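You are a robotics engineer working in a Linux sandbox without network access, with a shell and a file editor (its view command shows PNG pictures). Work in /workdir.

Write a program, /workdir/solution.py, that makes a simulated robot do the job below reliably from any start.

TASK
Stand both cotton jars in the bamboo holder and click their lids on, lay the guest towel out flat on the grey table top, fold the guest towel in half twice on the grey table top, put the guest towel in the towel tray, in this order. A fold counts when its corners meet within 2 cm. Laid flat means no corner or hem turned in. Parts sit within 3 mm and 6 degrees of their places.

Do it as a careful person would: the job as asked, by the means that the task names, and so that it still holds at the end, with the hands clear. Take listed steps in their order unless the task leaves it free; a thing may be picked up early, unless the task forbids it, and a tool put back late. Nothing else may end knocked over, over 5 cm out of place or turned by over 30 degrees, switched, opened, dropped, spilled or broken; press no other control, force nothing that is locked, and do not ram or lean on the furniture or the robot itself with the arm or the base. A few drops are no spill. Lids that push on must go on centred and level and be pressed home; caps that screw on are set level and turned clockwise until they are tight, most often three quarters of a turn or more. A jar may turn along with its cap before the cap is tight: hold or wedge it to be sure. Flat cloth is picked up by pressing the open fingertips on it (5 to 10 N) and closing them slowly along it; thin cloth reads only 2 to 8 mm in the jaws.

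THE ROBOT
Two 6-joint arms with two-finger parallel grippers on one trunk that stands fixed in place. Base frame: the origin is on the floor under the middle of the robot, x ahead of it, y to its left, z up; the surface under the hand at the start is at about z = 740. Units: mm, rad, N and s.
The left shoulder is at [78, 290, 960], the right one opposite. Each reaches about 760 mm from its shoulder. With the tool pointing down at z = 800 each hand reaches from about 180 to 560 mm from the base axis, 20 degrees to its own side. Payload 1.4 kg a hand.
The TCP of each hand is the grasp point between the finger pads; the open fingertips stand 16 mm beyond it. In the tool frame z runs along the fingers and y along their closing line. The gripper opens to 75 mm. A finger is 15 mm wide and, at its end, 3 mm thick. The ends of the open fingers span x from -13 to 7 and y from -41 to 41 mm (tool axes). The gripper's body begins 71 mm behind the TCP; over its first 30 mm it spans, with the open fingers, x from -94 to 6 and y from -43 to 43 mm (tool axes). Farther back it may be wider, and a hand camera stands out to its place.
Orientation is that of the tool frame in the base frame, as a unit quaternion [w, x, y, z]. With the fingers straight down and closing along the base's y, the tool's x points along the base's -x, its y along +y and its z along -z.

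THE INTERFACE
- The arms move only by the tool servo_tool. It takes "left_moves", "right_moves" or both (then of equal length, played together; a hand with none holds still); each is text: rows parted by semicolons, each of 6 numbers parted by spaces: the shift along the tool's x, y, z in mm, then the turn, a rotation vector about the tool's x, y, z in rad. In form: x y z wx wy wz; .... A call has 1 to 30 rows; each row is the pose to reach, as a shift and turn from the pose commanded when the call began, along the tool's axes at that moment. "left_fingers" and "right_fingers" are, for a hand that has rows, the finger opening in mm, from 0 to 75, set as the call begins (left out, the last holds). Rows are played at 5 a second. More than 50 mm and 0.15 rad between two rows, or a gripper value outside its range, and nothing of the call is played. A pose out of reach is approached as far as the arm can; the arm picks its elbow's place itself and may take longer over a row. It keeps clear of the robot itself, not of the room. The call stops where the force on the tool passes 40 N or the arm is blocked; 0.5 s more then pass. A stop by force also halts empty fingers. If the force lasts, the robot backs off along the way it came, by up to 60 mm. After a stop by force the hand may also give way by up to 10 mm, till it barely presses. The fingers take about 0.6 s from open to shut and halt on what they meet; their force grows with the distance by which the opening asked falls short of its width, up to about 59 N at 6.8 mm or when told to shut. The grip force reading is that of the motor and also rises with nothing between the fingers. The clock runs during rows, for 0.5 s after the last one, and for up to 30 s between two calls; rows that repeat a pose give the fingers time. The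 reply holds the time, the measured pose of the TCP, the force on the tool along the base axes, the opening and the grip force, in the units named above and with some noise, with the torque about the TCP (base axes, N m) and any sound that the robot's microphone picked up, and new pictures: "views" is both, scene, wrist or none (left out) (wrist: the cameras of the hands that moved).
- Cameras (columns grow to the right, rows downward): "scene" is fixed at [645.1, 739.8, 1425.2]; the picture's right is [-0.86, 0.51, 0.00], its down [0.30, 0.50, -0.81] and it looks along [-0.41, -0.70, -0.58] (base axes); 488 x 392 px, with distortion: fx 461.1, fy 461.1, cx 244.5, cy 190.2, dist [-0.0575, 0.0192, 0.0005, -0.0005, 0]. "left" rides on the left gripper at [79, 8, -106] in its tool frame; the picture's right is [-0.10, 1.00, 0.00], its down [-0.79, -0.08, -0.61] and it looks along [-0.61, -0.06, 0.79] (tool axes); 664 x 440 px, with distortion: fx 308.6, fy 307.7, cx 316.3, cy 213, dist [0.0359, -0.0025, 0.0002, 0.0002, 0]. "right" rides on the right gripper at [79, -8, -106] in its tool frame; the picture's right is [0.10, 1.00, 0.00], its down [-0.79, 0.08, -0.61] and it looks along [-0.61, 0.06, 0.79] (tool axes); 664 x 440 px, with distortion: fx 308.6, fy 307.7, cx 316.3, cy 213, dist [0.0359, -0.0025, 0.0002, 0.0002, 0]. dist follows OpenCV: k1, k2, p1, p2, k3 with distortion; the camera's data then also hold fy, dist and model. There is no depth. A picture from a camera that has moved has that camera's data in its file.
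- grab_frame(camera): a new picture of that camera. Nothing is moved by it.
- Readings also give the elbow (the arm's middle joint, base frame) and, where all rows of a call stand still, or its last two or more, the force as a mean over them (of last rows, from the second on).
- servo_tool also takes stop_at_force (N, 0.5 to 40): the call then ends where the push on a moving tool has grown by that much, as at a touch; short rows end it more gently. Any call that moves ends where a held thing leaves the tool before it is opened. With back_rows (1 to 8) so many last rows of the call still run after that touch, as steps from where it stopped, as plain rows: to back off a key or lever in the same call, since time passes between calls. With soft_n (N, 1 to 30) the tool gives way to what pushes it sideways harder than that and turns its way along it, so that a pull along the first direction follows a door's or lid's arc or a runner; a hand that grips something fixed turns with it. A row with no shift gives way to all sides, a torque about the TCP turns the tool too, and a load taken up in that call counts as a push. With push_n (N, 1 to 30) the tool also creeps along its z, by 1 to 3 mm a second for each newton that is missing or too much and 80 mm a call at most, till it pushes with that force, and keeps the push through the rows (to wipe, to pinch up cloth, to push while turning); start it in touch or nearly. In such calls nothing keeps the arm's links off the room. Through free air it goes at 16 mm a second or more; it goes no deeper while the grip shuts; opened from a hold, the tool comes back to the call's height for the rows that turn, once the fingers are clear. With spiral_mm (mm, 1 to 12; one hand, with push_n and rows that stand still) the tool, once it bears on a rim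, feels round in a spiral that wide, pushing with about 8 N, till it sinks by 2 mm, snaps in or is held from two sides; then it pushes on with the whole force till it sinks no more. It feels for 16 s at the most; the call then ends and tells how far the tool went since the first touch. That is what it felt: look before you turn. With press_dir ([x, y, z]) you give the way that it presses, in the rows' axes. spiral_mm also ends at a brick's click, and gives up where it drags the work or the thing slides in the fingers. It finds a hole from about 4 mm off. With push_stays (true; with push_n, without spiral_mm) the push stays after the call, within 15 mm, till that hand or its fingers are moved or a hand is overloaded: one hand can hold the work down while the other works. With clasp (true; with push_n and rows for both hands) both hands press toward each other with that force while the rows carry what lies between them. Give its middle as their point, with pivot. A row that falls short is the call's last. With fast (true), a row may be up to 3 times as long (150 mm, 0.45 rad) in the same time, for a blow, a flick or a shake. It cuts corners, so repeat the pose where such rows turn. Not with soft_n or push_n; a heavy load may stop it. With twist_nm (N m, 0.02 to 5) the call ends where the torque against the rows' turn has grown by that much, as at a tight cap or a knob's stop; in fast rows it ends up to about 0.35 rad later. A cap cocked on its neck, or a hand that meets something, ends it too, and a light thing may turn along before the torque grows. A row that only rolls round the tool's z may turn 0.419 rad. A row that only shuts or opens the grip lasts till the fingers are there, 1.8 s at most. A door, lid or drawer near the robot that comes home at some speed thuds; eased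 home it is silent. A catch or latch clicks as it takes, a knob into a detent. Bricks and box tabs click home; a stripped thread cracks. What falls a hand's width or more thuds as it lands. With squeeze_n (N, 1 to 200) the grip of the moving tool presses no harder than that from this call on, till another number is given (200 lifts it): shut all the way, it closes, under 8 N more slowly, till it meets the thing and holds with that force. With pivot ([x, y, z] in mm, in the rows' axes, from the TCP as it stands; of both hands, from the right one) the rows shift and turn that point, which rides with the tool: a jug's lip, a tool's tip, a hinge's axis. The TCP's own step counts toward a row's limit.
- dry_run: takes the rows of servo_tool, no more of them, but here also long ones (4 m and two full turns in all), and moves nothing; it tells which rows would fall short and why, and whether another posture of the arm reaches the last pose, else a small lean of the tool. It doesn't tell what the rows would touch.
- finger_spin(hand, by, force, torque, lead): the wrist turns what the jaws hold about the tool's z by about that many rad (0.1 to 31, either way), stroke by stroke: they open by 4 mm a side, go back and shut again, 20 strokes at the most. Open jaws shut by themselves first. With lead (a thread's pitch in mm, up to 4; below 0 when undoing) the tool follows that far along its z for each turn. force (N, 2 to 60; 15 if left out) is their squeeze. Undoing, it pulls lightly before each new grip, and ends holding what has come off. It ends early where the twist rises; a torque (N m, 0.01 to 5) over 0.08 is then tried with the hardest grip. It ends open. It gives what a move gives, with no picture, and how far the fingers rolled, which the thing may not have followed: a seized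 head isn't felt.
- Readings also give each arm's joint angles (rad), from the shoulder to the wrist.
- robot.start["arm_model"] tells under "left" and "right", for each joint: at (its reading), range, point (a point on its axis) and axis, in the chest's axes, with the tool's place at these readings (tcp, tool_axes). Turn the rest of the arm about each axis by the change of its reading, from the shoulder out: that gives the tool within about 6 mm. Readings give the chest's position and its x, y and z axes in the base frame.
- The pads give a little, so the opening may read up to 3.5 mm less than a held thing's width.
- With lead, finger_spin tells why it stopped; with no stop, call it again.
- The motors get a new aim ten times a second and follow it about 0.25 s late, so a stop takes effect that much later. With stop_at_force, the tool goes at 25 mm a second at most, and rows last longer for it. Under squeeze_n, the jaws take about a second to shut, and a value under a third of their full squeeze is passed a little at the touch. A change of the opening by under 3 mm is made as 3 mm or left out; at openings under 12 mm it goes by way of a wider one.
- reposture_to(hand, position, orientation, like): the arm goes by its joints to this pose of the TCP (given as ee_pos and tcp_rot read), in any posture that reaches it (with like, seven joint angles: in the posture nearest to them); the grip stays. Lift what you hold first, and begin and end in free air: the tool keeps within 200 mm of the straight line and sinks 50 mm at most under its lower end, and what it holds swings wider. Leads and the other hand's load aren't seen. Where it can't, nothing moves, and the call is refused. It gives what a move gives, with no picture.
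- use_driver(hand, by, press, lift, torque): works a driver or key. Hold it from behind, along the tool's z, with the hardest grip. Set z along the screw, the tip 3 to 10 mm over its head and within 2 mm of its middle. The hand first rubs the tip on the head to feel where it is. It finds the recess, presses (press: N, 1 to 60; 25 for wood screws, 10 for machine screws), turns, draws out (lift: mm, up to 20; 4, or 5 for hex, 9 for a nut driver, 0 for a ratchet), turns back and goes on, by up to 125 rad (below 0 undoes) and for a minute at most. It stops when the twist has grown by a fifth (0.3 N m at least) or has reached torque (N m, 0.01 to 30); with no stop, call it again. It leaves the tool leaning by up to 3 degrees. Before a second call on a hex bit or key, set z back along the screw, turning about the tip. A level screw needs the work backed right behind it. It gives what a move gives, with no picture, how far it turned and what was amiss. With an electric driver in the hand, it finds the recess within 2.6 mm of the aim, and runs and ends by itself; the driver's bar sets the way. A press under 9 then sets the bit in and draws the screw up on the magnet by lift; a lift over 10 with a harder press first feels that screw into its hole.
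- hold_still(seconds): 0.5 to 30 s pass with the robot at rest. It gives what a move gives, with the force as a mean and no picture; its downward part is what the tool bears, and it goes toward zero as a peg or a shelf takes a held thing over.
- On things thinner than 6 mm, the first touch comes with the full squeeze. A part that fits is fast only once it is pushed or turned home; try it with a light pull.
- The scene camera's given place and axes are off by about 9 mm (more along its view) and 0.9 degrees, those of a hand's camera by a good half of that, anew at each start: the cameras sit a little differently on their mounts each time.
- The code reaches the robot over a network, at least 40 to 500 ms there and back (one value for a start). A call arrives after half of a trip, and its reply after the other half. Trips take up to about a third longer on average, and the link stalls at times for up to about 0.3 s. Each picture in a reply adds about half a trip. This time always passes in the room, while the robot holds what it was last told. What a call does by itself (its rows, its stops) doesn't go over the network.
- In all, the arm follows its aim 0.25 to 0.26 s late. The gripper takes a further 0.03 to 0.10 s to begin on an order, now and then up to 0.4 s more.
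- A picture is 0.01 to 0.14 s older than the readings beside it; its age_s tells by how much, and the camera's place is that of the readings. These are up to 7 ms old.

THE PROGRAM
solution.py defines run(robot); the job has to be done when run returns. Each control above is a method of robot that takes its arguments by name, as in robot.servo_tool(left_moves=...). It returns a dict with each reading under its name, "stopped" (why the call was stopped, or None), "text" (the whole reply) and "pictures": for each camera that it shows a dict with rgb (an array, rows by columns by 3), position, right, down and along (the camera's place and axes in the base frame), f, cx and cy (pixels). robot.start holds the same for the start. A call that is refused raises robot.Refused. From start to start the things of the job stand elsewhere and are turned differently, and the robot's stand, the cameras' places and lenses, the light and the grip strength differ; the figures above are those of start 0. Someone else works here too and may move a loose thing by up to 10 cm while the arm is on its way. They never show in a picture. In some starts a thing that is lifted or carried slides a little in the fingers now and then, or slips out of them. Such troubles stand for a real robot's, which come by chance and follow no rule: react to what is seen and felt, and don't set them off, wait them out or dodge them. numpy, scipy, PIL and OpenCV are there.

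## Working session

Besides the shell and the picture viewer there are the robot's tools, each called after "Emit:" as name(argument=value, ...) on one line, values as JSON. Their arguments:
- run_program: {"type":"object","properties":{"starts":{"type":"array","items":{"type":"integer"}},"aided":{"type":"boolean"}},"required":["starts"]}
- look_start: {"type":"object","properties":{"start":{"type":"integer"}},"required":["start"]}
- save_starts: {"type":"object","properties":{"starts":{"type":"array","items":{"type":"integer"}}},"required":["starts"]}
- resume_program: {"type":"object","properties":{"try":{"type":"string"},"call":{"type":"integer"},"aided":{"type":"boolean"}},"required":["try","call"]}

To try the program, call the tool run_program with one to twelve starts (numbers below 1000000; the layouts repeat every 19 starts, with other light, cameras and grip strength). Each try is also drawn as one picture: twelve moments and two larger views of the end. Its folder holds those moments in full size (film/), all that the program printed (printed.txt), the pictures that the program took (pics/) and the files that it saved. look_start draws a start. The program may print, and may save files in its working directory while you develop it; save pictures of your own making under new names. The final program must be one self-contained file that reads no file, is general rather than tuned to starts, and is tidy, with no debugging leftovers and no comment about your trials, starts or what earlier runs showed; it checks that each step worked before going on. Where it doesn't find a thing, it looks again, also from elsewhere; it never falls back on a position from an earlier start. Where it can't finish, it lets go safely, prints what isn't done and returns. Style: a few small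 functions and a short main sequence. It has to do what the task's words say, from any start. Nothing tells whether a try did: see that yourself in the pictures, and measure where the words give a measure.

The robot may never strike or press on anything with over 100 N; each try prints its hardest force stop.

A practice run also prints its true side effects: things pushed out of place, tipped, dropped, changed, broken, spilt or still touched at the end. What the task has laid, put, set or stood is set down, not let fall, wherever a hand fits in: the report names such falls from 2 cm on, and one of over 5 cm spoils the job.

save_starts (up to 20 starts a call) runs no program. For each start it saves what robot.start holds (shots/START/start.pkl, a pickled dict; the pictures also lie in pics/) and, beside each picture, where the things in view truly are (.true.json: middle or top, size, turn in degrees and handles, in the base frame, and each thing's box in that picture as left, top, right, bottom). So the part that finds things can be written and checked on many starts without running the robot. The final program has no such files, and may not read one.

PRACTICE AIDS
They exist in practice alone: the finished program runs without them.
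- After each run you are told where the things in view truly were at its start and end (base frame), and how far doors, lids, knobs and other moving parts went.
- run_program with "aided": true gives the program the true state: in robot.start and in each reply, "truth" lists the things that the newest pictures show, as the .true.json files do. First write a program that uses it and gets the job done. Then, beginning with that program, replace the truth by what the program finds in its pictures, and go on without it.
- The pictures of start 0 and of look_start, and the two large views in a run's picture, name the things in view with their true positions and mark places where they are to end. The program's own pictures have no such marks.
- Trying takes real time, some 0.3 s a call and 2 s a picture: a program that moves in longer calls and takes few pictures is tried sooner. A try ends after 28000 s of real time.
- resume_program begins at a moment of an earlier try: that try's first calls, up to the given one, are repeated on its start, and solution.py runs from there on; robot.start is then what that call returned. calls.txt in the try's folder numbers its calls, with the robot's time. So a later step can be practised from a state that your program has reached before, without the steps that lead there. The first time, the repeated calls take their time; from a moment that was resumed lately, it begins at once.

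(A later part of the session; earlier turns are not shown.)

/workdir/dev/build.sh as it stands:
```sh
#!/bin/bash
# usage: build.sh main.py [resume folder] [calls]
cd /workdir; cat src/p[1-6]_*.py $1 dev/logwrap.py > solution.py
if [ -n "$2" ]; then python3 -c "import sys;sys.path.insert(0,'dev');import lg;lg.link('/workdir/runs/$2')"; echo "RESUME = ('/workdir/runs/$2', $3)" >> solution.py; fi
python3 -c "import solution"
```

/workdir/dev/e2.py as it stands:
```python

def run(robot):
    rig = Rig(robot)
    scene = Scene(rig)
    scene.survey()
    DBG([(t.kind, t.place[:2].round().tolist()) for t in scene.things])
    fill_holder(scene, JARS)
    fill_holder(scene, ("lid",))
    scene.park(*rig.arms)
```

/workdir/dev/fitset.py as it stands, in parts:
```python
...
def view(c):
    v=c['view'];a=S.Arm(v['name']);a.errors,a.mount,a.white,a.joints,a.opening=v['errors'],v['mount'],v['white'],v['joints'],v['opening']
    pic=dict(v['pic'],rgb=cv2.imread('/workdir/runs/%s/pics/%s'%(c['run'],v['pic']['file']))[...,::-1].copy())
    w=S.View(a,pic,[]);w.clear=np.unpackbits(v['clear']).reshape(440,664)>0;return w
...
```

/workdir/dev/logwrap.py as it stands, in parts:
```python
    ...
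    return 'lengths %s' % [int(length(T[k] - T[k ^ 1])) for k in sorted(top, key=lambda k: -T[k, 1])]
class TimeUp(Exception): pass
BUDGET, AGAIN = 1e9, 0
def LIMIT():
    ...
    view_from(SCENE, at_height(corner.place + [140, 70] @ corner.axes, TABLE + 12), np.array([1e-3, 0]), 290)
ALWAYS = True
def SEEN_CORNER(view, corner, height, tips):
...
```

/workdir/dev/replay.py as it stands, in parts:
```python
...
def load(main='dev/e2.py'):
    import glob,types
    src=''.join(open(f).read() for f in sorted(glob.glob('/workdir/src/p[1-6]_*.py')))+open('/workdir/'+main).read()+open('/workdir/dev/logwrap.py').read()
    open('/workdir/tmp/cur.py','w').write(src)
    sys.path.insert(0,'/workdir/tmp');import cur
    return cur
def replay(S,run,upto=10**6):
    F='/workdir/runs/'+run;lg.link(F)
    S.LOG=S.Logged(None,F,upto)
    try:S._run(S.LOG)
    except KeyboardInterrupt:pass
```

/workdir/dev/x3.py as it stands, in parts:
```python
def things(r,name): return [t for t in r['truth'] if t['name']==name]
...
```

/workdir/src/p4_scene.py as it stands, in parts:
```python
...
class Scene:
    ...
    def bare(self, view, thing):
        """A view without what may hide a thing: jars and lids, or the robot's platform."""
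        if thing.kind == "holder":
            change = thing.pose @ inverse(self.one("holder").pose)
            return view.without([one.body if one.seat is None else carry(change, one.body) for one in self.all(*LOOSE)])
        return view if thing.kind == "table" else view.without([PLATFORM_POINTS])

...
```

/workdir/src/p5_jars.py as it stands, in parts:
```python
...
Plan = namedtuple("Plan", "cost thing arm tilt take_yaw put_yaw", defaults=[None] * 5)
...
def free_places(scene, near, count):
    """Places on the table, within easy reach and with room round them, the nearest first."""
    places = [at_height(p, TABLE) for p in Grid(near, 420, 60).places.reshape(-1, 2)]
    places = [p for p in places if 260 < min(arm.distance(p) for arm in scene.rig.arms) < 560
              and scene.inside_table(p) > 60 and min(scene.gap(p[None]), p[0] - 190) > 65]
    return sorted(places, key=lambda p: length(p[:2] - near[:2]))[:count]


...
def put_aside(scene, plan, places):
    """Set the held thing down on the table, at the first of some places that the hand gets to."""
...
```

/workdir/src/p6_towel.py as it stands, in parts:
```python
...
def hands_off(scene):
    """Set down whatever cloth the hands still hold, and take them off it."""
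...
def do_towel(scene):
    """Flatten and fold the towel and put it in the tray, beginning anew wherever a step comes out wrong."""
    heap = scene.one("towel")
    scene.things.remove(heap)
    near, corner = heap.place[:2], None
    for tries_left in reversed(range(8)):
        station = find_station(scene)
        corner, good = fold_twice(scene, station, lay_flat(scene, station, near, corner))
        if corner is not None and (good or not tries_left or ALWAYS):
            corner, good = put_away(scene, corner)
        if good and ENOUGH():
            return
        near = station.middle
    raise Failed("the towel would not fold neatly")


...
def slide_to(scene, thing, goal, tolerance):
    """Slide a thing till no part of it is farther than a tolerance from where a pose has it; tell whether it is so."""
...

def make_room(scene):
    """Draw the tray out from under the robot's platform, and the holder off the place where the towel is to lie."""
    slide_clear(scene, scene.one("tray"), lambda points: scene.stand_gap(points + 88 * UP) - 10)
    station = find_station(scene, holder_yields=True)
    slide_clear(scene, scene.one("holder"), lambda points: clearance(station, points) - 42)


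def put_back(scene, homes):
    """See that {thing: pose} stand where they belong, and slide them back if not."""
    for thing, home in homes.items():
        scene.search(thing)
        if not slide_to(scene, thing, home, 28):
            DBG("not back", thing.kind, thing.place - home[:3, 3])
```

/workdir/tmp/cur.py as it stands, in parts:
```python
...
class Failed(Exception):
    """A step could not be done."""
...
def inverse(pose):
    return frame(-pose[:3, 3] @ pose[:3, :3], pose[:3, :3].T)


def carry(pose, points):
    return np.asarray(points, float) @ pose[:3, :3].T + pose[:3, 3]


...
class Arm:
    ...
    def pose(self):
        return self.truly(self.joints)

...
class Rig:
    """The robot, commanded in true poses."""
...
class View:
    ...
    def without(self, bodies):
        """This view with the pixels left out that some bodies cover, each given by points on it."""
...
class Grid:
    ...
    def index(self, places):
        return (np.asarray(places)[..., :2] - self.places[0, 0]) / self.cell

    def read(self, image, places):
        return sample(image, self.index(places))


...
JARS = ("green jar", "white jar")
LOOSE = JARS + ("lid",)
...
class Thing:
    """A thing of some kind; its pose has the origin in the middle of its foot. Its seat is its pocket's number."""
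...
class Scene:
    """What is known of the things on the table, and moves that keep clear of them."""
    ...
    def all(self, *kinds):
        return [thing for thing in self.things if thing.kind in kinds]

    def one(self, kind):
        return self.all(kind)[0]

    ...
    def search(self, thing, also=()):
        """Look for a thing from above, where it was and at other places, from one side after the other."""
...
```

View /workdir/runs/100_start80/film.png

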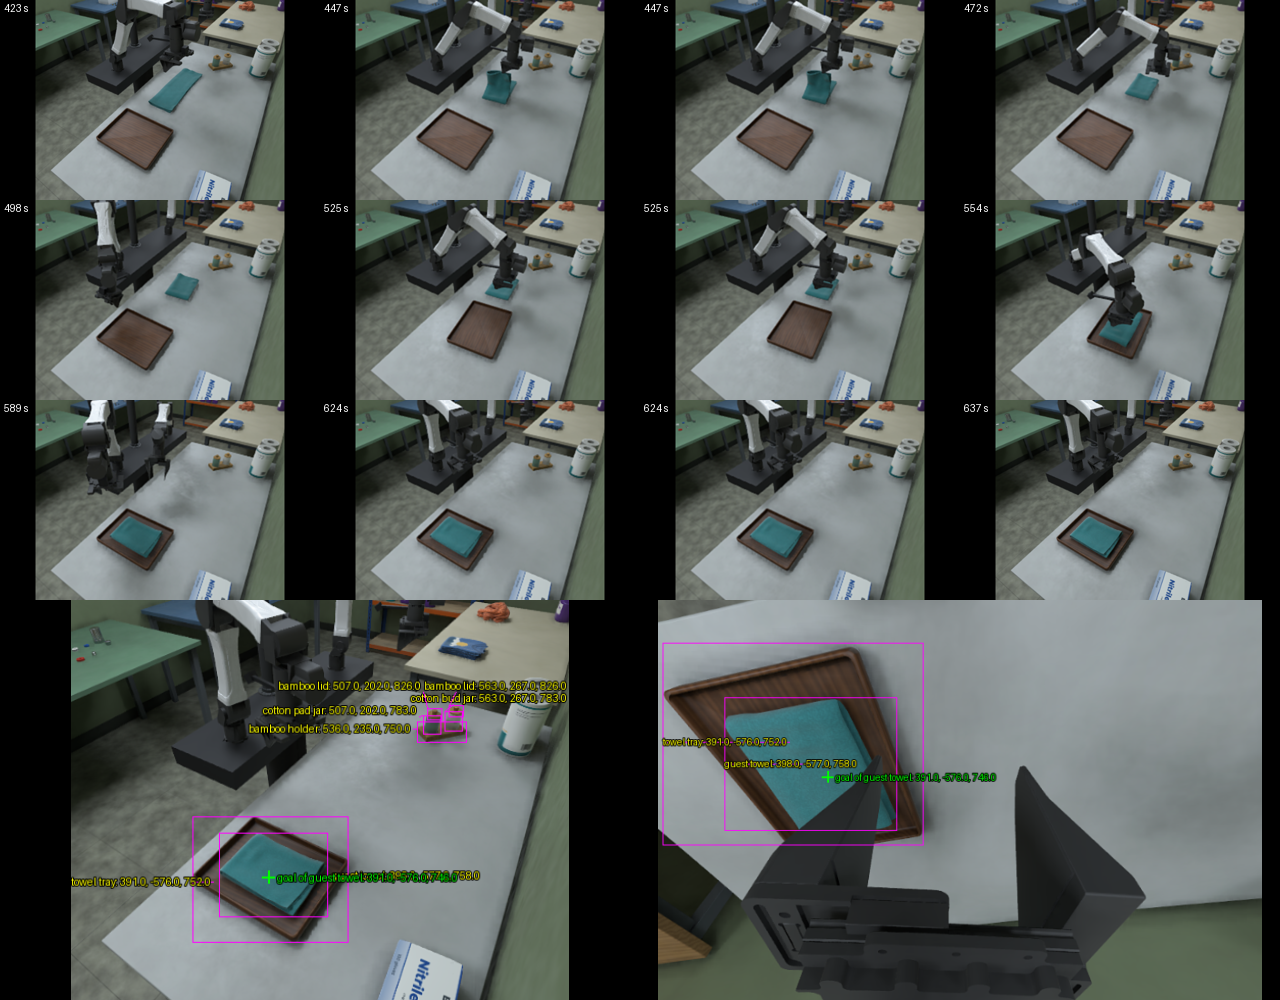

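```bash
cd /workdir; python3 - <<'EOF'
s = open('src/p6_towel.py').read()
old = s[s.index('def put_back(scene, homes):'):]
new = '''def put_back(scene, thing, home):
    """See that the tray or the holder stands where it belongs, and slide it back if not."""
    scene.search(thing)
    if not slide_to(scene, thing, home, 28):
        raise Failed("the %s would not slide" % thing.kind)
'''
s = s.replace(old, new)
s = s.replace('''    heap = scene.one("towel")
    scene.things.remove(heap)
''', '''    make_room(scene)
    heap = scene.one("towel")
    scene.things.remove(heap)
''')
open('src/p6_towel.py', 'w').write(s)
open('src/p7_main.py', 'w').write('''

# ---------------------------------------------------------------- the job

def let_go_safely(scene):
    """Set down whatever the hands still hold."""
    for arm in scene.rig.arms:
        if arm.held:
            plan = Plan(0, Thing(arm.held.kind, arm.pose @ arm.held.pose), arm, np.arccos(-arm.pose[2, 2]))
            put_aside(scene, plan, free_places(scene, arm.place, 40))
    hands_off(scene)


def attempt(scene, what, step, *details):
    """Do a step and tell whether it worked; if it can't be done, let go safely and say so."""
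    troubles = (Failed, scene.rig.robot.Refused)
    try:
        step(scene, *details)
        return True
    except troubles as trouble:
        print("Not done: %s (%s)." % (what, trouble))
        with suppress(*troubles):
            let_go_safely(scene)
        return False


def run(robot):
    scene = Scene(Rig(robot))
    if not attempt(scene, "all of the job", Scene.survey):
        return
    homes = {thing: thing.pose for thing in scene.all("tray", "holder")}
    done = (attempt(scene, "the jars, their lids and the towel", fill_holder, JARS)
            and attempt(scene, "the lids and the towel", fill_holder, ("lid",))
            and attempt(scene, "the towel", do_towel))
    for thing, home in homes.items():
        done &= attempt(scene, "putting the %s back" % thing.kind, put_back, thing, home)
    if attempt(scene, "taking the hands clear", Scene.park, *scene.rig.arms) and done:
        print("The job is done.")
''')
w = open('dev/logwrap.py').read()
w = w.replace('class TimeUp(Exception): pass', 'class TimeUp(Failed): pass')
w = w.replace('''BUDGET, AGAIN = 1e9, 0''', '''BUDGET, AGAIN = globals().get('BUDGET', 1e9), 0''')
w = w.replace('ALWAYS = True', 'ALWAYS = False')
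w += '''
_init = Scene.__init__
def _scene_init(self, rig):
    global SCENE
    _init(self, rig); SCENE = self
Scene.__init__ = _scene_init
'''
open('dev/logwrap.py', 'w').write(w)
open('dev/e49.py', 'w').write(open('src/p7_main.py').read() + '\nBUDGET = 2900\n')
EOF
grep -n "except Failed\|suppress(Failed)" src/*.py; dev/build.sh dev/e49.py
```

```text
src/p6_towel.py:141:        with suppress(Failed):
```

Emit:
run_program(starts=[115,117,122,129,130,116,118,120,123,125,127,131], aided=true)

```text
start 115: the program ran to its end; ended at 45 s after 18 calls; force stops 0; side effects: none; picture: runs/101_start115/film.png
truly, at the start (base frame, mm): bamboo holder middle [661.0, -259.0, 750.0], turned -36.0 degrees; cotton bud jar middle [356.0, -96.0, 775.0], turned 7.0 degrees; cotton pad jar middle [633.0, 7.0, 775.0], turned 111.0 degrees; bamboo lid middle [517.0, 49.0, 754.0], turned 102.0 degrees; bamboo lid middle [570.0, 180.0, 754.0], turned 22.0 degrees; guest towel middle [300.0, -327.0, 757.0], its own corners [[257.0, -285.0, 743.0], [216.0, -403.0, 743.0], [480.0, -371.0, 743.0], [268.0, -199.0, 752.0]], 37% lying open; grey table top top [380.0, -380.0, 740.0], turned -135.0 degrees
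truly, at the end (base frame, mm): bamboo holder middle [661.0, -259.0, 750.0], turned -36.0 degrees; cotton bud jar middle [356.0, -96.0, 775.0], turned 7.0 degrees; cotton pad jar middle [633.0, 7.0, 775.0], turned 111.0 degrees; bamboo lid middle [517.0, 49.0, 754.0], turned 102.0 degrees; bamboo lid middle [570.0, 180.0, 754.0], turned 22.0 degrees; guest towel middle [300.0, -327.0, 757.0], its own corners [[257.0, -285.0, 743.0], [216.0, -403.0, 743.0], [480.0, -371.0, 743.0], [268.0, -199.0, 752.0]], 37% lying open; grey table top top [380.0, -380.0, 740.0], turned -135.0 degrees
IndexError('list index out of range') ['attempt', 'survey', 'calibrate', 'learn', 'discover', 'bare']
calls 19 clock 44.9 real 70

start 117: the program ran to its end; ended at 44 s after 18 calls; force stops 0; side effects: none; picture: runs/101_start117/film.png
truly, at the start (base frame, mm): bamboo holder middle [528.0, -135.0, 750.0], turned -165.0 degrees; cotton bud jar middle [588.0, 68.0, 775.0], turned 72.0 degrees; cotton pad jar middle [691.0, -86.0, 775.0], turned -125.0 degrees; bamboo lid middle [336.0, -29.0, 754.0], turned -161.0 degrees; bamboo lid middle [383.0, 39.0, 754.0], turned -58.0 degrees; guest towel middle [315.0, -297.0, 758.0], its own corners [[265.0, -260.0, 743.0], [259.0, -389.0, 743.0], [493.0, -296.0, 743.0], [232.0, -220.0, 779.0]], 31% lying open; grey table top top [380.0, -380.0, 740.0], turned -135.0 degrees; towel tray middle [9.0, -540.0, 752.0], turned -135.0 degrees
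truly, at the end (base frame, mm): bamboo holder middle [528.0, -135.0, 750.0], turned -165.0 degrees; cotton bud jar middle [588.0, 68.0, 775.0], turned 72.0 degrees; cotton pad jar middle [691.0, -86.0, 775.0], turned -125.0 degrees; bamboo lid middle [336.0, -29.0, 754.0], turned -161.0 degrees; bamboo lid middle [383.0, 39.0, 754.0], turned -58.0 degrees; guest towel middle [315.0, -297.0, 758.0], its own corners [[265.0, -260.0, 743.0], [259.0, -389.0, 743.0], [493.0, -296.0, 743.0], [232.0, -220.0, 779.0]], 31% lying open; grey table top top [380.0, -380.0, 740.0], turned -135.0 degrees
IndexError('list index out of range') ['attempt', 'survey', 'calibrate', 'learn', 'discover', 'bare']
calls 19 clock 43.3 real 77

start 122: the program ran to its end; ended at 45 s after 18 calls; force stops 0; side effects: none; picture: runs/101_start122/film.png
truly, at the start (base frame, mm): bamboo holder middle [527.0, -88.0, 750.0], turned 139.0 degrees; cotton bud jar middle [695.0, -165.0, 775.0], turned 123.0 degrees; cotton pad jar middle [430.0, 44.0, 775.0], turned 41.0 degrees; bamboo lid middle [619.0, -56.0, 754.0], turned 118.0 degrees; bamboo lid middle [545.0, 174.0, 754.0], turned 5.0 degrees; guest towel middle [336.0, -300.0, 758.0], its own corners [[303.0, -246.0, 743.0], [251.0, -368.0, 743.0], [497.0, -365.0, 743.0], [298.0, -191.0, 776.0]], 33% lying open; grey table top top [416.0, -345.0, 740.0], turned -135.0 degrees; towel tray middle [45.0, -504.0, 752.0], turned -135.0 degrees
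truly, at the end (base frame, mm): bamboo holder middle [527.0, -88.0, 750.0], turned 139.0 degrees; cotton bud jar middle [695.0, -165.0, 775.0], turned 123.0 degrees; cotton pad jar middle [430.0, 44.0, 775.0], turned 41.0 degrees; bamboo lid middle [619.0, -56.0, 754.0], turned 118.0 degrees; bamboo lid middle [545.0, 174.0, 754.0], turned 5.0 degrees; guest towel middle [336.0, -300.0, 758.0], its own corners [[303.0, -246.0, 743.0], [251.0, -368.0, 743.0], [497.0, -365.0, 743.0], [298.0, -191.0, 776.0]], 33% lying open; grey table top top [416.0, -345.0, 740.0], turned -135.0 degrees
IndexError('list index out of range') ['attempt', 'survey', 'calibrate', 'learn', 'discover', 'bare']
calls 19 clock 44.3 real 97

start 129: the program ran to its end; ended at 48 s after 18 calls; force stops 0; side effects: none; picture: runs/101_start129/film.png
truly, at the start (base frame, mm): bamboo holder middle [680.0, 36.0, 750.0], turned -77.0 degrees; cotton bud jar middle [397.0, 246.0, 775.0], turned -120.0 degrees; cotton pad jar middle [372.0, 142.0, 775.0], turned -106.0 degrees; bamboo lid middle [351.0, 371.0, 754.0], turned 48.0 degrees; bamboo lid middle [297.0, 113.0, 754.0], turned 91.0 degrees; guest towel middle [505.0, -171.0, 758.0], its own corners [[441.0, -168.0, 743.0], [499.0, -283.0, 743.0], [655.0, -65.0, 743.0], [392.0, -120.0, 764.0]], 34% lying open; grey table top top [588.0, -150.0, 740.0], turned -90.0 degrees; tray top [438.0, -525.0, 746.0], turned -90.0 degrees
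truly, at the end (base frame, mm): bamboo holder middle [680.0, 36.0, 750.0], turned -77.0 degrees; cotton bud jar middle [397.0, 246.0, 775.0], turned -120.0 degrees; cotton pad jar middle [372.0, 142.0, 775.0], turned -106.0 degrees; bamboo lid middle [351.0, 371.0, 754.0], turned 48.0 degrees; bamboo lid middle [297.0, 113.0, 754.0], turned 91.0 degrees; guest towel middle [505.0, -171.0, 758.0], its own corners [[441.0, -168.0, 743.0], [499.0, -283.0, 743.0], [655.0, -65.0, 743.0], [392.0, -120.0, 764.0]], 34% lying open; grey table top top [588.0, -150.0, 740.0], turned -90.0 degrees; tray top [438.0, -525.0, 746.0], turned -90.0 degrees
IndexError('list index out of range') ['attempt', 'survey', 'calibrate', 'learn', 'discover', 'bare']
calls 19 clock 47.4 real 80

start 130: the program ran to its end; ended at 50 s after 18 calls; force stops 0; side effects: none; picture: runs/101_start130/film.png
truly, at the start (base frame, mm): bamboo holder middle [714.0, 41.0, 750.0], turned -174.0 degrees; cotton bud jar middle [523.0, 13.0, 775.0], turned 166.0 degrees; cotton pad jar middle [363.0, 129.0, 775.0], turned -152.0 degrees; bamboo lid middle [268.0, 195.0, 754.0], turned -102.0 degrees; bamboo lid middle [394.0, -55.0, 754.0], turned 27.0 degrees; guest towel middle [489.0, -247.0, 759.0], its own corners [[423.0, -239.0, 743.0], [491.0, -357.0, 743.0], [631.0, -153.0, 743.0], [375.0, -214.0, 770.0]], 31% lying open; grey table top top [588.0, -250.0, 740.0], turned -90.0 degrees; tray top [438.0, -625.0, 746.0], turned -90.0 degrees
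truly, at the end (base frame, mm): bamboo holder middle [714.0, 41.0, 750.0], turned -174.0 degrees; cotton bud jar middle [523.0, 13.0, 775.0], turned 166.0 degrees; cotton pad jar middle [363.0, 129.0, 775.0], turned -152.0 degrees; bamboo lid middle [268.0, 195.0, 754.0], turned -102.0 degrees; bamboo lid middle [394.0, -55.0, 754.0], turned 27.0 degrees; guest towel middle [489.0, -247.0, 759.0], its own corners [[423.0, -239.0, 743.0], [491.0, -357.0, 743.0], [631.0, -153.0, 743.0], [375.0, -214.0, 770.0]], 31% lying open; grey table top top [588.0, -250.0, 740.0], turned -90.0 degrees; tray top [438.0, -625.0, 746.0], turned -90.0 degrees
IndexError('list index out of range') ['attempt', 'survey', 'calibrate', 'learn', 'discover', 'bare']
calls 19 clock 49.5 real 99

start 116: the program ran to its end; ended at 51 s after 18 calls; force stops 0; side effects: none; picture: runs/101_start116/film.png
truly, at the start (base frame, mm): bamboo holder middle [498.0, 174.0, 750.0], turned 20.0 degrees; cotton bud jar middle [340.0, 205.0, 775.0], turned 112.0 degrees; cotton pad jar middle [276.0, 378.0, 775.0], turned 85.0 degrees; bamboo lid middle [457.0, 432.0, 754.0], turned 118.0 degrees; bamboo lid middle [314.0, 112.0, 754.0], turned 47.0 degrees; guest towel middle [356.0, -110.0, 758.0], its own corners [[307.0, -137.0, 743.0], [416.0, -202.0, 743.0], [403.0, 61.0, 743.0], [247.0, -154.0, 773.0]], 33% lying open; grey table top top [538.0, -100.0, 740.0], turned -90.0 degrees; tray top [388.0, -475.0, 746.0], turned -90.0 degrees
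truly, at the end (base frame, mm): bamboo holder middle [498.0, 174.0, 750.0], turned 20.0 degrees; cotton bud jar middle [340.0, 205.0, 775.0], turned 112.0 degrees; cotton pad jar middle [276.0, 378.0, 775.0], turned 85.0 degrees; bamboo lid middle [457.0, 432.0, 754.0], turned 118.0 degrees; bamboo lid middle [314.0, 112.0, 754.0], turned 47.0 degrees; guest towel middle [356.0, -110.0, 758.0], its own corners [[307.0, -137.0, 743.0], [416.0, -202.0, 743.0], [403.0, 61.0, 743.0], [247.0, -154.0, 773.0]], 33% lying open; grey table top top [538.0, -100.0, 740.0], turned -90.0 degrees; tray top [388.0, -475.0, 746.0], turned -90.0 degrees
IndexError('list index out of range') ['attempt', 'survey', 'calibrate', 'learn', 'discover', 'bare']
calls 19 clock 50.8 real 101

start 118: the program ran to its end; ended at 49 s after 18 calls; force stops 0; side effects: none; picture: runs/101_start118/film.png
truly, at the start (base frame, mm): bamboo holder middle [536.0, 234.0, 750.0], turned 49.0 degrees; cotton bud jar middle [436.0, 80.0, 775.0], turned -23.0 degrees; cotton pad jar middle [416.0, -7.0, 775.0], turned 83.0 degrees; bamboo lid middle [277.0, 77.0, 754.0], turned -22.0 degrees; bamboo lid middle [291.0, 166.0, 754.0], turned 78.0 degrees; guest towel middle [448.0, -186.0, 758.0], its own corners [[393.0, -193.0, 743.0], [462.0, -296.0, 743.0], [579.0, -62.0, 743.0], [335.0, -179.0, 771.0]], 32% lying open; grey table top top [538.0, -200.0, 740.0], turned -90.0 degrees; tray top [388.0, -575.0, 746.0], turned -90.0 degrees
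truly, at the end (base frame, mm): bamboo holder middle [536.0, 234.0, 750.0], turned 49.0 degrees; cotton bud jar middle [436.0, 80.0, 775.0], turned -23.0 degrees; cotton pad jar middle [416.0, -7.0, 775.0], turned 83.0 degrees; bamboo lid middle [277.0, 77.0, 754.0], turned -22.0 degrees; bamboo lid middle [291.0, 166.0, 754.0], turned 78.0 degrees; guest towel middle [448.0, -186.0, 758.0], its own corners [[393.0, -193.0, 743.0], [462.0, -296.0, 743.0], [579.0, -62.0, 743.0], [335.0, -179.0, 771.0]], 32% lying open; grey table top top [538.0, -200.0, 740.0], turned -90.0 degrees; tray top [388.0, -575.0, 746.0], turned -90.0 degrees
IndexError('list index out of range') ['attempt', 'survey', 'calibrate', 'learn', 'discover', 'bare']
calls 19 clock 48.6 real 101

start 120: the program ran to its end; ended at 44 s after 18 calls; force stops 0; side effects: none; picture: runs/101_start120/film.png
truly, at the start (base frame, mm): bamboo holder middle [365.0, 491.0, 750.0], turned -101.0 degrees; cotton bud jar middle [275.0, 342.0, 775.0], turned 148.0 degrees; cotton pad jar middle [501.0, 341.0, 775.0], turned 32.0 degrees; bamboo lid middle [197.0, 539.0, 754.0], turned 78.0 degrees; bamboo lid middle [366.0, 319.0, 754.0], turned 154.0 degrees; guest towel middle [395.0, 82.0, 759.0], its own corners [[336.0, 62.0, 743.0], [441.0, -17.0, 743.0], [492.0, 230.0, 743.0], [284.0, 61.0, 779.0]], 31% lying open; grey table top top [488.0, 100.0, 740.0], turned -90.0 degrees; tray top [338.0, -275.0, 746.0], turned -90.0 degrees; towel tray middle [338.0, -275.0, 752.0], turned -90.0 degrees
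truly, at the end (base frame, mm): bamboo holder middle [365.0, 491.0, 750.0], turned -101.0 degrees; cotton bud jar middle [275.0, 342.0, 775.0], turned 148.0 degrees; cotton pad jar middle [501.0, 341.0, 775.0], turned 32.0 degrees; bamboo lid middle [197.0, 539.0, 754.0], turned 78.0 degrees; bamboo lid middle [366.0, 319.0, 754.0], turned 154.0 degrees; guest towel middle [395.0, 82.0, 759.0], its own corners [[336.0, 62.0, 743.0], [441.0, -17.0, 743.0], [492.0, 230.0, 743.0], [284.0, 61.0, 779.0]], 31% lying open; grey table top top [488.0, 100.0, 740.0], turned -90.0 degrees; tray top [338.0, -275.0, 746.0], turned -90.0 degrees; towel tray middle [338.0, -275.0, 752.0], turned -90.0 degrees
IndexError('list index out of range') ['attempt', 'survey', 'calibrate', 'learn', 'discover', 'bare']
calls 19 clock 43.8 real 94

start 123: the program ran to its end; ended at 46 s after 18 calls; force stops 0; side effects: none; picture: runs/101_start123/film.png
truly, at the start (base frame, mm): bamboo holder middle [525.0, 292.0, 750.0], turned -91.0 degrees; cotton bud jar middle [339.0, 170.0, 775.0], turned 154.0 degrees; cotton pad jar middle [630.0, 260.0, 775.0], turned 59.0 degrees; bamboo lid middle [412.0, 359.0, 754.0], turned -68.0 degrees; bamboo lid middle [436.0, 237.0, 754.0], turned -45.0 degrees; guest towel middle [453.0, -78.0, 759.0], its own corners [[406.0, -113.0, 743.0], [519.0, -169.0, 743.0], [523.0, 89.0, 743.0], [333.0, -101.0, 762.0]], 35% lying open; grey table top top [588.0, -50.0, 740.0], turned -90.0 degrees; tray top [438.0, -425.0, 746.0], turned -90.0 degrees
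truly, at the end (base frame, mm): bamboo holder middle [525.0, 292.0, 750.0], turned -91.0 degrees; cotton bud jar middle [339.0, 170.0, 775.0], turned 154.0 degrees; cotton pad jar middle [630.0, 260.0, 775.0], turned 59.0 degrees; bamboo lid middle [412.0, 359.0, 754.0], turned -68.0 degrees; bamboo lid middle [436.0, 237.0, 754.0], turned -45.0 degrees; guest towel middle [453.0, -78.0, 759.0], its own corners [[406.0, -113.0, 743.0], [519.0, -169.0, 743.0], [523.0, 89.0, 743.0], [333.0, -101.0, 762.0]], 35% lying open; grey table top top [588.0, -50.0, 740.0], turned -90.0 degrees; tray top [438.0, -425.0, 746.0], turned -90.0 degrees; towel tray middle [438.0, -425.0, 752.0], turned -90.0 degrees
IndexError('list index out of range') ['attempt', 'survey', 'calibrate', 'learn', 'discover', 'bare']
calls 19 clock 46.1 real 80

start 125: the program ran to its end; ended at 44 s after 18 calls; force stops 0; side effects: none; picture: runs/101_start125/film.png
truly, at the start (base frame, mm): bamboo holder middle [607.0, 335.0, 750.0], turned 56.0 degrees; cotton bud jar middle [273.0, 422.0, 775.0], turned -51.0 degrees; cotton pad jar middle [416.0, 393.0, 775.0], turned -167.0 degrees; bamboo lid middle [342.0, 190.0, 754.0], turned -106.0 degrees; bamboo lid middle [313.0, 319.0, 754.0], turned -6.0 degrees; guest towel middle [460.0, -5.0, 759.0], its own corners [[412.0, -36.0, 743.0], [526.0, -90.0, 743.0], [503.0, 169.0, 743.0], [350.0, -48.0, 770.0]], 31% lying open; grey table top top [538.0, 0.0, 740.0], turned -90.0 degrees; tray top [388.0, -375.0, 746.0], turned -90.0 degrees; towel tray middle [388.0, -375.0, 752.0], turned -90.0 degrees
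truly, at the end (base frame, mm): bamboo holder middle [607.0, 335.0, 750.0], turned 56.0 degrees; cotton bud jar middle [273.0, 422.0, 775.0], turned -51.0 degrees; cotton pad jar middle [416.0, 393.0, 775.0], turned -167.0 degrees; bamboo lid middle [342.0, 190.0, 754.0], turned -106.0 degrees; bamboo lid middle [313.0, 319.0, 754.0], turned -6.0 degrees; guest towel middle [460.0, -5.0, 759.0], its own corners [[412.0, -36.0, 743.0], [526.0, -90.0, 743.0], [503.0, 169.0, 743.0], [350.0, -48.0, 770.0]], 31% lying open; grey table top top [538.0, 0.0, 740.0], turned -90.0 degrees; tray top [388.0, -375.0, 746.0], turned -90.0 degrees; towel tray middle [388.0, -375.0, 752.0], turned -90.0 degrees
IndexError('list index out of range') ['attempt', 'survey', 'calibrate', 'learn', 'discover', 'bare']
calls 19 clock 43.7 real 98

start 127: the program ran to its end; ended at 52 s after 18 calls; force stops 0; side effects: none; picture: runs/101_start127/film.png
truly, at the start (base frame, mm): bamboo holder middle [537.0, 235.0, 750.0], turned 77.0 degrees; cotton bud jar middle [445.0, 381.0, 775.0], turned -2.0 degrees; cotton pad jar middle [394.0, 156.0, 775.0], turned -144.0 degrees; bamboo lid middle [290.0, 52.0, 754.0], turned 165.0 degrees; bamboo lid middle [236.0, 148.0, 754.0], turned -130.0 degrees; guest towel middle [436.0, -98.0, 758.0], its own corners [[379.0, -95.0, 743.0], [422.0, -212.0, 743.0], [588.0, 24.0, 743.0], [330.0, -61.0, 778.0]], 36% lying open; grey table top top [538.0, -100.0, 740.0], turned -90.0 degrees; tray top [388.0, -475.0, 746.0], turned -90.0 degrees; towel tray middle [388.0, -475.0, 752.0], turned -90.0 degrees
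truly, at the end (base frame, mm): bamboo holder middle [537.0, 235.0, 750.0], turned 77.0 degrees; cotton bud jar middle [445.0, 381.0, 775.0], turned -2.0 degrees; cotton pad jar middle [394.0, 156.0, 775.0], turned -144.0 degrees; bamboo lid middle [290.0, 52.0, 754.0], turned 165.0 degrees; bamboo lid middle [236.0, 148.0, 754.0], turned -130.0 degrees; guest towel middle [436.0, -98.0, 758.0], its own corners [[379.0, -95.0, 743.0], [422.0, -212.0, 743.0], [588.0, 24.0, 743.0], [330.0, -61.0, 778.0]], 36% lying open; grey table top top [538.0, -100.0, 740.0], turned -90.0 degrees; tray top [388.0, -475.0, 746.0], turned -90.0 degrees; towel tray middle [388.0, -475.0, 752.0], turned -90.0 degrees
IndexError('list index out of range') ['attempt', 'survey', 'calibrate', 'learn', 'discover', 'bare']
calls 19 clock 51.5 real 87

start 131: the program ran to its end; ended at 45 s after 18 calls; force stops 0; side effects: none; picture: runs/101_start131/film.png
truly, at the start (base frame, mm): bamboo holder middle [502.0, 500.0, 750.0], turned -74.0 degrees; cotton bud jar middle [475.0, 239.0, 775.0], turned 97.0 degrees; cotton pad jar middle [337.0, 282.0, 775.0], turned 61.0 degrees; bamboo lid middle [599.0, 256.0, 754.0], turned -35.0 degrees; bamboo lid middle [280.0, 175.0, 754.0], turned -79.0 degrees; guest towel middle [404.0, 33.0, 758.0], its own corners [[347.0, 11.0, 743.0], [436.0, -78.0, 743.0], [520.0, 171.0, 743.0], [295.0, 40.0, 780.0]], 35% lying open; grey table top top [538.0, 0.0, 740.0], turned -90.0 degrees; tray top [388.0, -375.0, 746.0], turned -90.0 degrees; towel tray middle [388.0, -375.0, 752.0], turned -90.0 degrees
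truly, at the end (base frame, mm): bamboo holder middle [502.0, 500.0, 750.0], turned -74.0 degrees; cotton bud jar middle [475.0, 239.0, 775.0], turned 97.0 degrees; cotton pad jar middle [337.0, 282.0, 775.0], turned 61.0 degrees; bamboo lid middle [599.0, 256.0, 754.0], turned -35.0 degrees; bamboo lid middle [280.0, 175.0, 754.0], turned -79.0 degrees; guest towel middle [404.0, 33.0, 758.0], its own corners [[347.0, 11.0, 743.0], [436.0, -78.0, 743.0], [520.0, 171.0, 743.0], [295.0, 40.0, 780.0]], 35% lying open; grey table top top [538.0, 0.0, 740.0], turned -90.0 degrees; tray top [388.0, -375.0, 746.0], turned -90.0 degrees; towel tray middle [388.0, -375.0, 752.0], turned -90.0 degrees
IndexError('list index out of range') ['attempt', 'survey', 'calibrate', 'learn', 'discover', 'bare']
calls 19 clock 44.5 real 78
```

```bash
cd /workdir; python3 - <<'EOF'
s = open('src/p4_scene.py').read()
old = '''            change = thing.pose @ inverse(self.one("holder").pose)
            return view.without([one.body if one.seat is None else carry(change, one.body) for one in self.all(*LOOSE)])
'''
new = '''            return view.without([one.body if one.seat is None else carry(thing.pose @ inverse(self.one("holder").pose), one.body)
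                                 for one in self.all(*LOOSE)])
'''
assert old in s
open('src/p4_scene.py', 'w').write(s.replace(old, new))
EOF
cat dev/lg.py | head -40; ls dev; ls runs | grep 099
```

```text
import pickle,glob,os,cv2,numpy as np,sys
sys.path.insert(0,'/workdir/dev')
from montage import montage
def link(folder):
    """names the picture files in a log"""
    f=folder+'/log.pkl';L=pickle.load(open(f,'rb'));todo=[p for _,_,r in L for p in (r.get('pictures') or {}).values() if 'file' not in p]
    if todo:
        S={int(cv2.imread(g)[::7,::7].sum()):os.path.basename(g) for g in glob.glob(folder+'/pics/*.png')}
        for p in todo: p['file']=S.get(p['sum'])
        pickle.dump(L,open(f,'wb'))
    return L
def rgb(folder,p): return cv2.imread(folder+'/pics/'+p['file'])[...,::-1].copy()
if __name__=='__main__':
    cols=int(sys.argv[1]);sc=float(sys.argv[2]);ims=[];lab=[]
    for a in sys.argv[3:]:
        run,idx=a.split('=',1);F='/workdir/runs/'+run;L=link(F)
        P=[(i,c,p) for i,(_,_,r) in enumerate(L) for c,p in (r.get('pictures') or {}).items()]
        for i,c,p in P:
            if eval(idx or '1'): ims.append(rgb(F,p)[...,::-1]);lab.append('%s:%d%s'%(run.split('start')[-1],i,c[0]))
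    cv2.imwrite('/workdir/tmp/v.png',montage(ims,cols,sc,lab))
base.py
both.sh
build.sh
cal.py
cal0.py
calls.py
cam.py
closeset.py
collect.py
e1.py
e10.py
e11.py
e12.py
e13.py
e14.py
e15.py
e16.py
e17.py
e18.py
e19.py
e2.py
e20.py
e21.py
e22.py
e23.py
e24.py
e25.py
e3.py
e30.py
e31.py
e32.py
e33.py
e34.py
e35.py
e36.py
e37.py
e38.py
e39.py
e4.py
e40.py
e41.py
e42.py
e43.py
e44.py
e45.py
e46.py
e47.py
e48.py
e49.py
e5.py
e6.py
e7.py
e8.py
e9.py
edge.py
errfit.py
fitdims.py
fitset.py
forces.py
gripfit.py
kin0.py
lay.py
lay2.py
lay3.py
lay4.py
lg.py
lib8.py
logwrap.py
mkstate.py
mock.py
mock2.py
mock3.py
montage.py
p6_old.py
pair.sh
phase.py
replay.py
show.py
showlog.py
snaps.py
stack.py
sum.py
three.sh
tops.py
tr.py
trayv.py
truepose.py
truepose2.py
tsurvey.py
vw.py
x1.py
x2.py
x3.py
x4.py
x5.py
099_start100
099_start101
099_start102
099_start103
099_start107
099_start110
099_start111
099_start113
099_start114
099_start96
099_start98
099_start99
```

```bash
cd /workdir; cat dev/replay.py; echo ------; cat dev/mock3.py | head -60; echo -----; cat dev/mock.py | head -80
```

```text
"""Offline replay of a logged run with the present source; hooks by monkeypatching."""
import sys,os;sys.path.insert(0,'/workdir/dev');sys.path.insert(0,'/workdir')
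import lg
def load(main='dev/e2.py'):
    import glob,types
    src=''.join(open(f).read() for f in sorted(glob.glob('/workdir/src/p[1-6]_*.py')))+open('/workdir/'+main).read()+open('/workdir/dev/logwrap.py').read()
    open('/workdir/tmp/cur.py','w').write(src)
    sys.path.insert(0,'/workdir/tmp');import cur
    return cur
def replay(S,run,upto=10**6):
    F='/workdir/runs/'+run;lg.link(F)
    S.LOG=S.Logged(None,F,upto)
    try:S._run(S.LOG)
    except KeyboardInterrupt:pass
------
"""python3 dev/mock3.py RUN IDX: any towel experiment on an ideal robot, towel always flat"""
import sys;sys.argv=['x',*sys.argv[1:3],'0']
exec(open('/workdir/dev/mock.py').read().split('for i in range(int')[0])
import cv2;S=solution
shutil.rmtree('/workdir/tmp/mock',ignore_errors=True);os.mkdir('/workdir/tmp/mock');os.chdir('/workdir/tmp/mock')
def ev(views,colour,grid,z):
    im=np.full(grid.places.shape[:2],-1,np.float32);P=np.array([(285,-280),(575,-280),(575,130),(285,130)],float)
    cv2.fillPoly(im,[grid.index(P).round().astype(np.int32)],1);return im
S.evidence=ev
S.run(Mock());os.system('cat err.txt 2>/dev/null; cut -c1-110 dbg.txt | head -%s'%os.environ.get('N',14))
-----
"""python3 dev/mock.py RUN CALL_INDEX_IN_LOG [n]: run solution.py on an ideal robot that starts from a logged reply"""
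import sys,os,pickle,copy,shutil,numpy as np
sys.path.insert(0,'/workdir');from scipy.spatial.transform import Rotation as Ro
L=pickle.load(open('/workdir/runs/%s/log.pkl'%sys.argv[1],'rb'));r0=L[int(sys.argv[2])][2]
pic=next(p for _,_,r in L[::-1] for c,p in (r.get('pictures') or {}).items() if c!='scene')
class Mock:
    Refused=ValueError
    def __init__(s): s.start=dict(r0,pictures={});s.r=copy.deepcopy(s.start);s.r['stopped']=None
    def servo_tool(s,**k):
        r=copy.deepcopy(s.r);r['pictures']={}
        for h in('left','right'):
            if h+'_moves' in k:
                rows=np.array([[float(v) for v in x.split()] for x in k[h+'_moves'].split(';')]);assert len(rows)<=30
                d=np.diff(np.vstack([np.zeros(6),rows]),axis=0);assert np.linalg.norm(d[:,:3],axis=1).max()<=50*(3 if k.get('fast') else 1),d
                q=r[h+'_tcp_rot'];R=Ro.from_quat([*q[1:],q[0]])
                r[h+'_ee_pos']=(np.array(r[h+'_ee_pos'])+R.apply(rows[-1,:3])).tolist();q=(R*Ro.from_rotvec(rows[-1,3:])).as_quat();r[h+'_tcp_rot']=[q[3],*q[:3]]
                if h+'_fingers' in k:r[h+'_opening']=max(4.5,k[h+'_fingers'])
                if k.get('views'):r['pictures'][h]=dict(pic,rgb=np.full((440,664,3),150,np.uint8))
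        s.r=dict(r,pictures={});return r
    def grab_frame(s,camera):return dict(s.r,pictures={camera:dict(pic,rgb=np.zeros((392,488,3),np.uint8))})
import solution
for i in range(int(sys.argv[3]) if len(sys.argv)>3 else 1):
    shutil.rmtree('/workdir/tmp/mock',ignore_errors=True);os.mkdir('/workdir/tmp/mock');os.chdir('/workdir/tmp/mock');solution.run(Mock())
shutil.rmtree('/workdir/tmp/queue');os.mkdir('/workdir/tmp/queue')
```

```bash
cd /workdir; cat > tmp/t80.py <<'EOF'
import sys,os,shutil,traceback,time;sys.path.insert(0,'/workdir/dev')
import replay
S=replay.load('dev/e49.py')
run=sys.argv[1]; d='/workdir/tmp/rp_'+run
shutil.rmtree(d,ignore_errors=True);os.mkdir(d);os.chdir(d)
t=time.time()
try: replay.replay(S,run,int(sys.argv[2]))
except Exception: traceback.print_exc()
print(len(S.LOG.log), time.time()-t)
os.system('cut -c1-150 dbg.txt | tail -12')
EOF
(python3 tmp/t80.py 099_start99 130 > tmp/a.txt 2>&1 &) ; sleep 3; python3 tmp/t80.py 099_start110 130; sleep 5; cat tmp/a.txt
```

```text
[93] take lid 0.2 [303.2 114.3 740. ]
[94] at grip [-0.5 -0.2 -1. ]
[97] held lid [-1.3  0.1 -1. ] [-0.4 -0.1 -0.4] 0.89
[97] support green jar 4.5 [621.3  64.3 748. ]
[99] down False [ 0.8 -1.3  1.7] [-0.1 -0.4  4.6]
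[100] click 25 [622.   61.7 813.9] [-6.3  3.7 -0.6] {'heard': 'snap'}
[103] holder None
[103] confirm [-0.6 -0.2  0. ]
[103] station 10.0 [445.   5.] 0.0
[103] slide holder [-29.6 -57.9   0. ] left 50.0
[111] slid [  2.7  18.8 -20.9] 
[111] station 15.5 [430.   5.] 0.0
114 72.42365765571594
[95] seen 1 views [[384,22,746],[395,-6,765],[419,-344,773],[329,-138,782]] 0.42
[100] lifted left tilt 0 rest 2 op 5.8 [[360,5,745],[377,-32,769],[418,-343,773],[318,-134,773]] 0.41 l[363,-20,763]
[103] taut 355.3 [5.5, 4.8] [[218,60,1029],[228,29,1066],[252,-304,1057],[176,-96,972]] 0.29 l[217,46,1053] r[218,-310,1053]
[106] released [[566,90,746],[591,53,753],[585,-326,761],[461,-96,754]] 0.46
[108] seen 2 views [[566,90,746],[591,53,753],[585,-326,761],[461,-96,754]] 0.46
[108] box [[650.0, 73.0], [577.0, -330.0], [444.0, 110.0], [371.0, -293.0]] [409.3 209.2] fill 0.64 REL [[0,0,6],[24,-37,13],[19,-416,21],[-106,-186,1
[108] ROUND 1 share 0.46 hem False
[114] lifted right tilt 6 rest 1 op 6.7 [[566,88,747],[605,37,770],[588,-300,764],[462,-96,754]] 0.47 r[554,-293,764]
[116] trailed 6.0 [[388,99,746],[433,-2,757],[409,-346,767],[386,-119,785]] 0.48 r[391,-348,781]
[120] seen 2 views [[388,99,746],[433,-2,757],[408,-346,767],[385,-119,786]] 0.48
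[125] lifted left tilt 0 rest 2 op 4.1 [[386,83,749],[436,-3,769],[408,-346,766],[400,-118,783]] 0.45 l[389,55,764]
[130] taut 485.6 [4.1, 6.0] [[228,128,1034],[229,-68,925],[233,-378,1042],[262,-130,1054]] 0.3 l[221,112,1056] r[211,-373,1051]
131 57.76359987258911Traceback (most recent call last):
  File "/workdir/tmp/t80.py", line 7, in <module>
    try: replay.replay(S,run,int(sys.argv[2]))
         ~~~~~~~~~~~~~^^^^^^^^^^^^^^^^^^^^^^^^
  File "/workdir/dev/replay.py", line 13, in replay
    try:S._run(S.LOG)
        ~~~~~~^^^^^^^
  File "/workdir/tmp/cur.py", line 2369, in run
    and attempt(scene, "the towel", do_towel))
        ~~~~~~~^^^^^^^^^^^^^^^^^^^^^^^^^^^^^^
  File "/workdir/tmp/cur.py", line 2353, in attempt
    step(scene, *details)
    ~~~~^^^^^^^^^^^^^^^^^
  File "/workdir/tmp/cur.py", line 2238, in do_towel
    corner, good = fold_twice(scene, station, lay_flat(scene, station, near, corner))
                                              ~~~~~~~~^^^^^^^^^^^^^^^^^^^^^^^^^^^^^^
  File "/workdir/tmp/cur.py", line 1928, in lay_flat
    cloth = find_towel(scene, near); LIMIT()
  File "/workdir/tmp/cur.py", line 1498, in find_towel
    cloth = see_towel(scene, np.array(place, float))
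  File "/workdir/tmp/cur.py", line 1478, in see_towel
    views = look_at(scene, {arm: near + arm.side * aside for arm in arms}, 420)
  File "/workdir/tmp/cur.py", line 1463, in look_at
    return scene.look(poses, room=90, fingers=75)
           ~~~~~~~~~~^^^^^^^^^^^^^^^^^^^^^^^^^^^^
  File "/workdir/tmp/cur.py", line 825, in look
    return self.rig.views(*goals)
           ~~~~~~~~~~~~~~^^^^^^^^
  File "/workdir/tmp/cur.py", line 345, in views
    return [View(arm, self.reply["pictures"][arm.name], self.other(arm).body()) for arm in arms]
                      ~~~~~~~~~~~~~~~~~~~~~~^^^^^^^^^^
KeyError: 'right'
```

```bash
cd /workdir; dev/build.sh dev/e49.py
```

```text
(no output)
```

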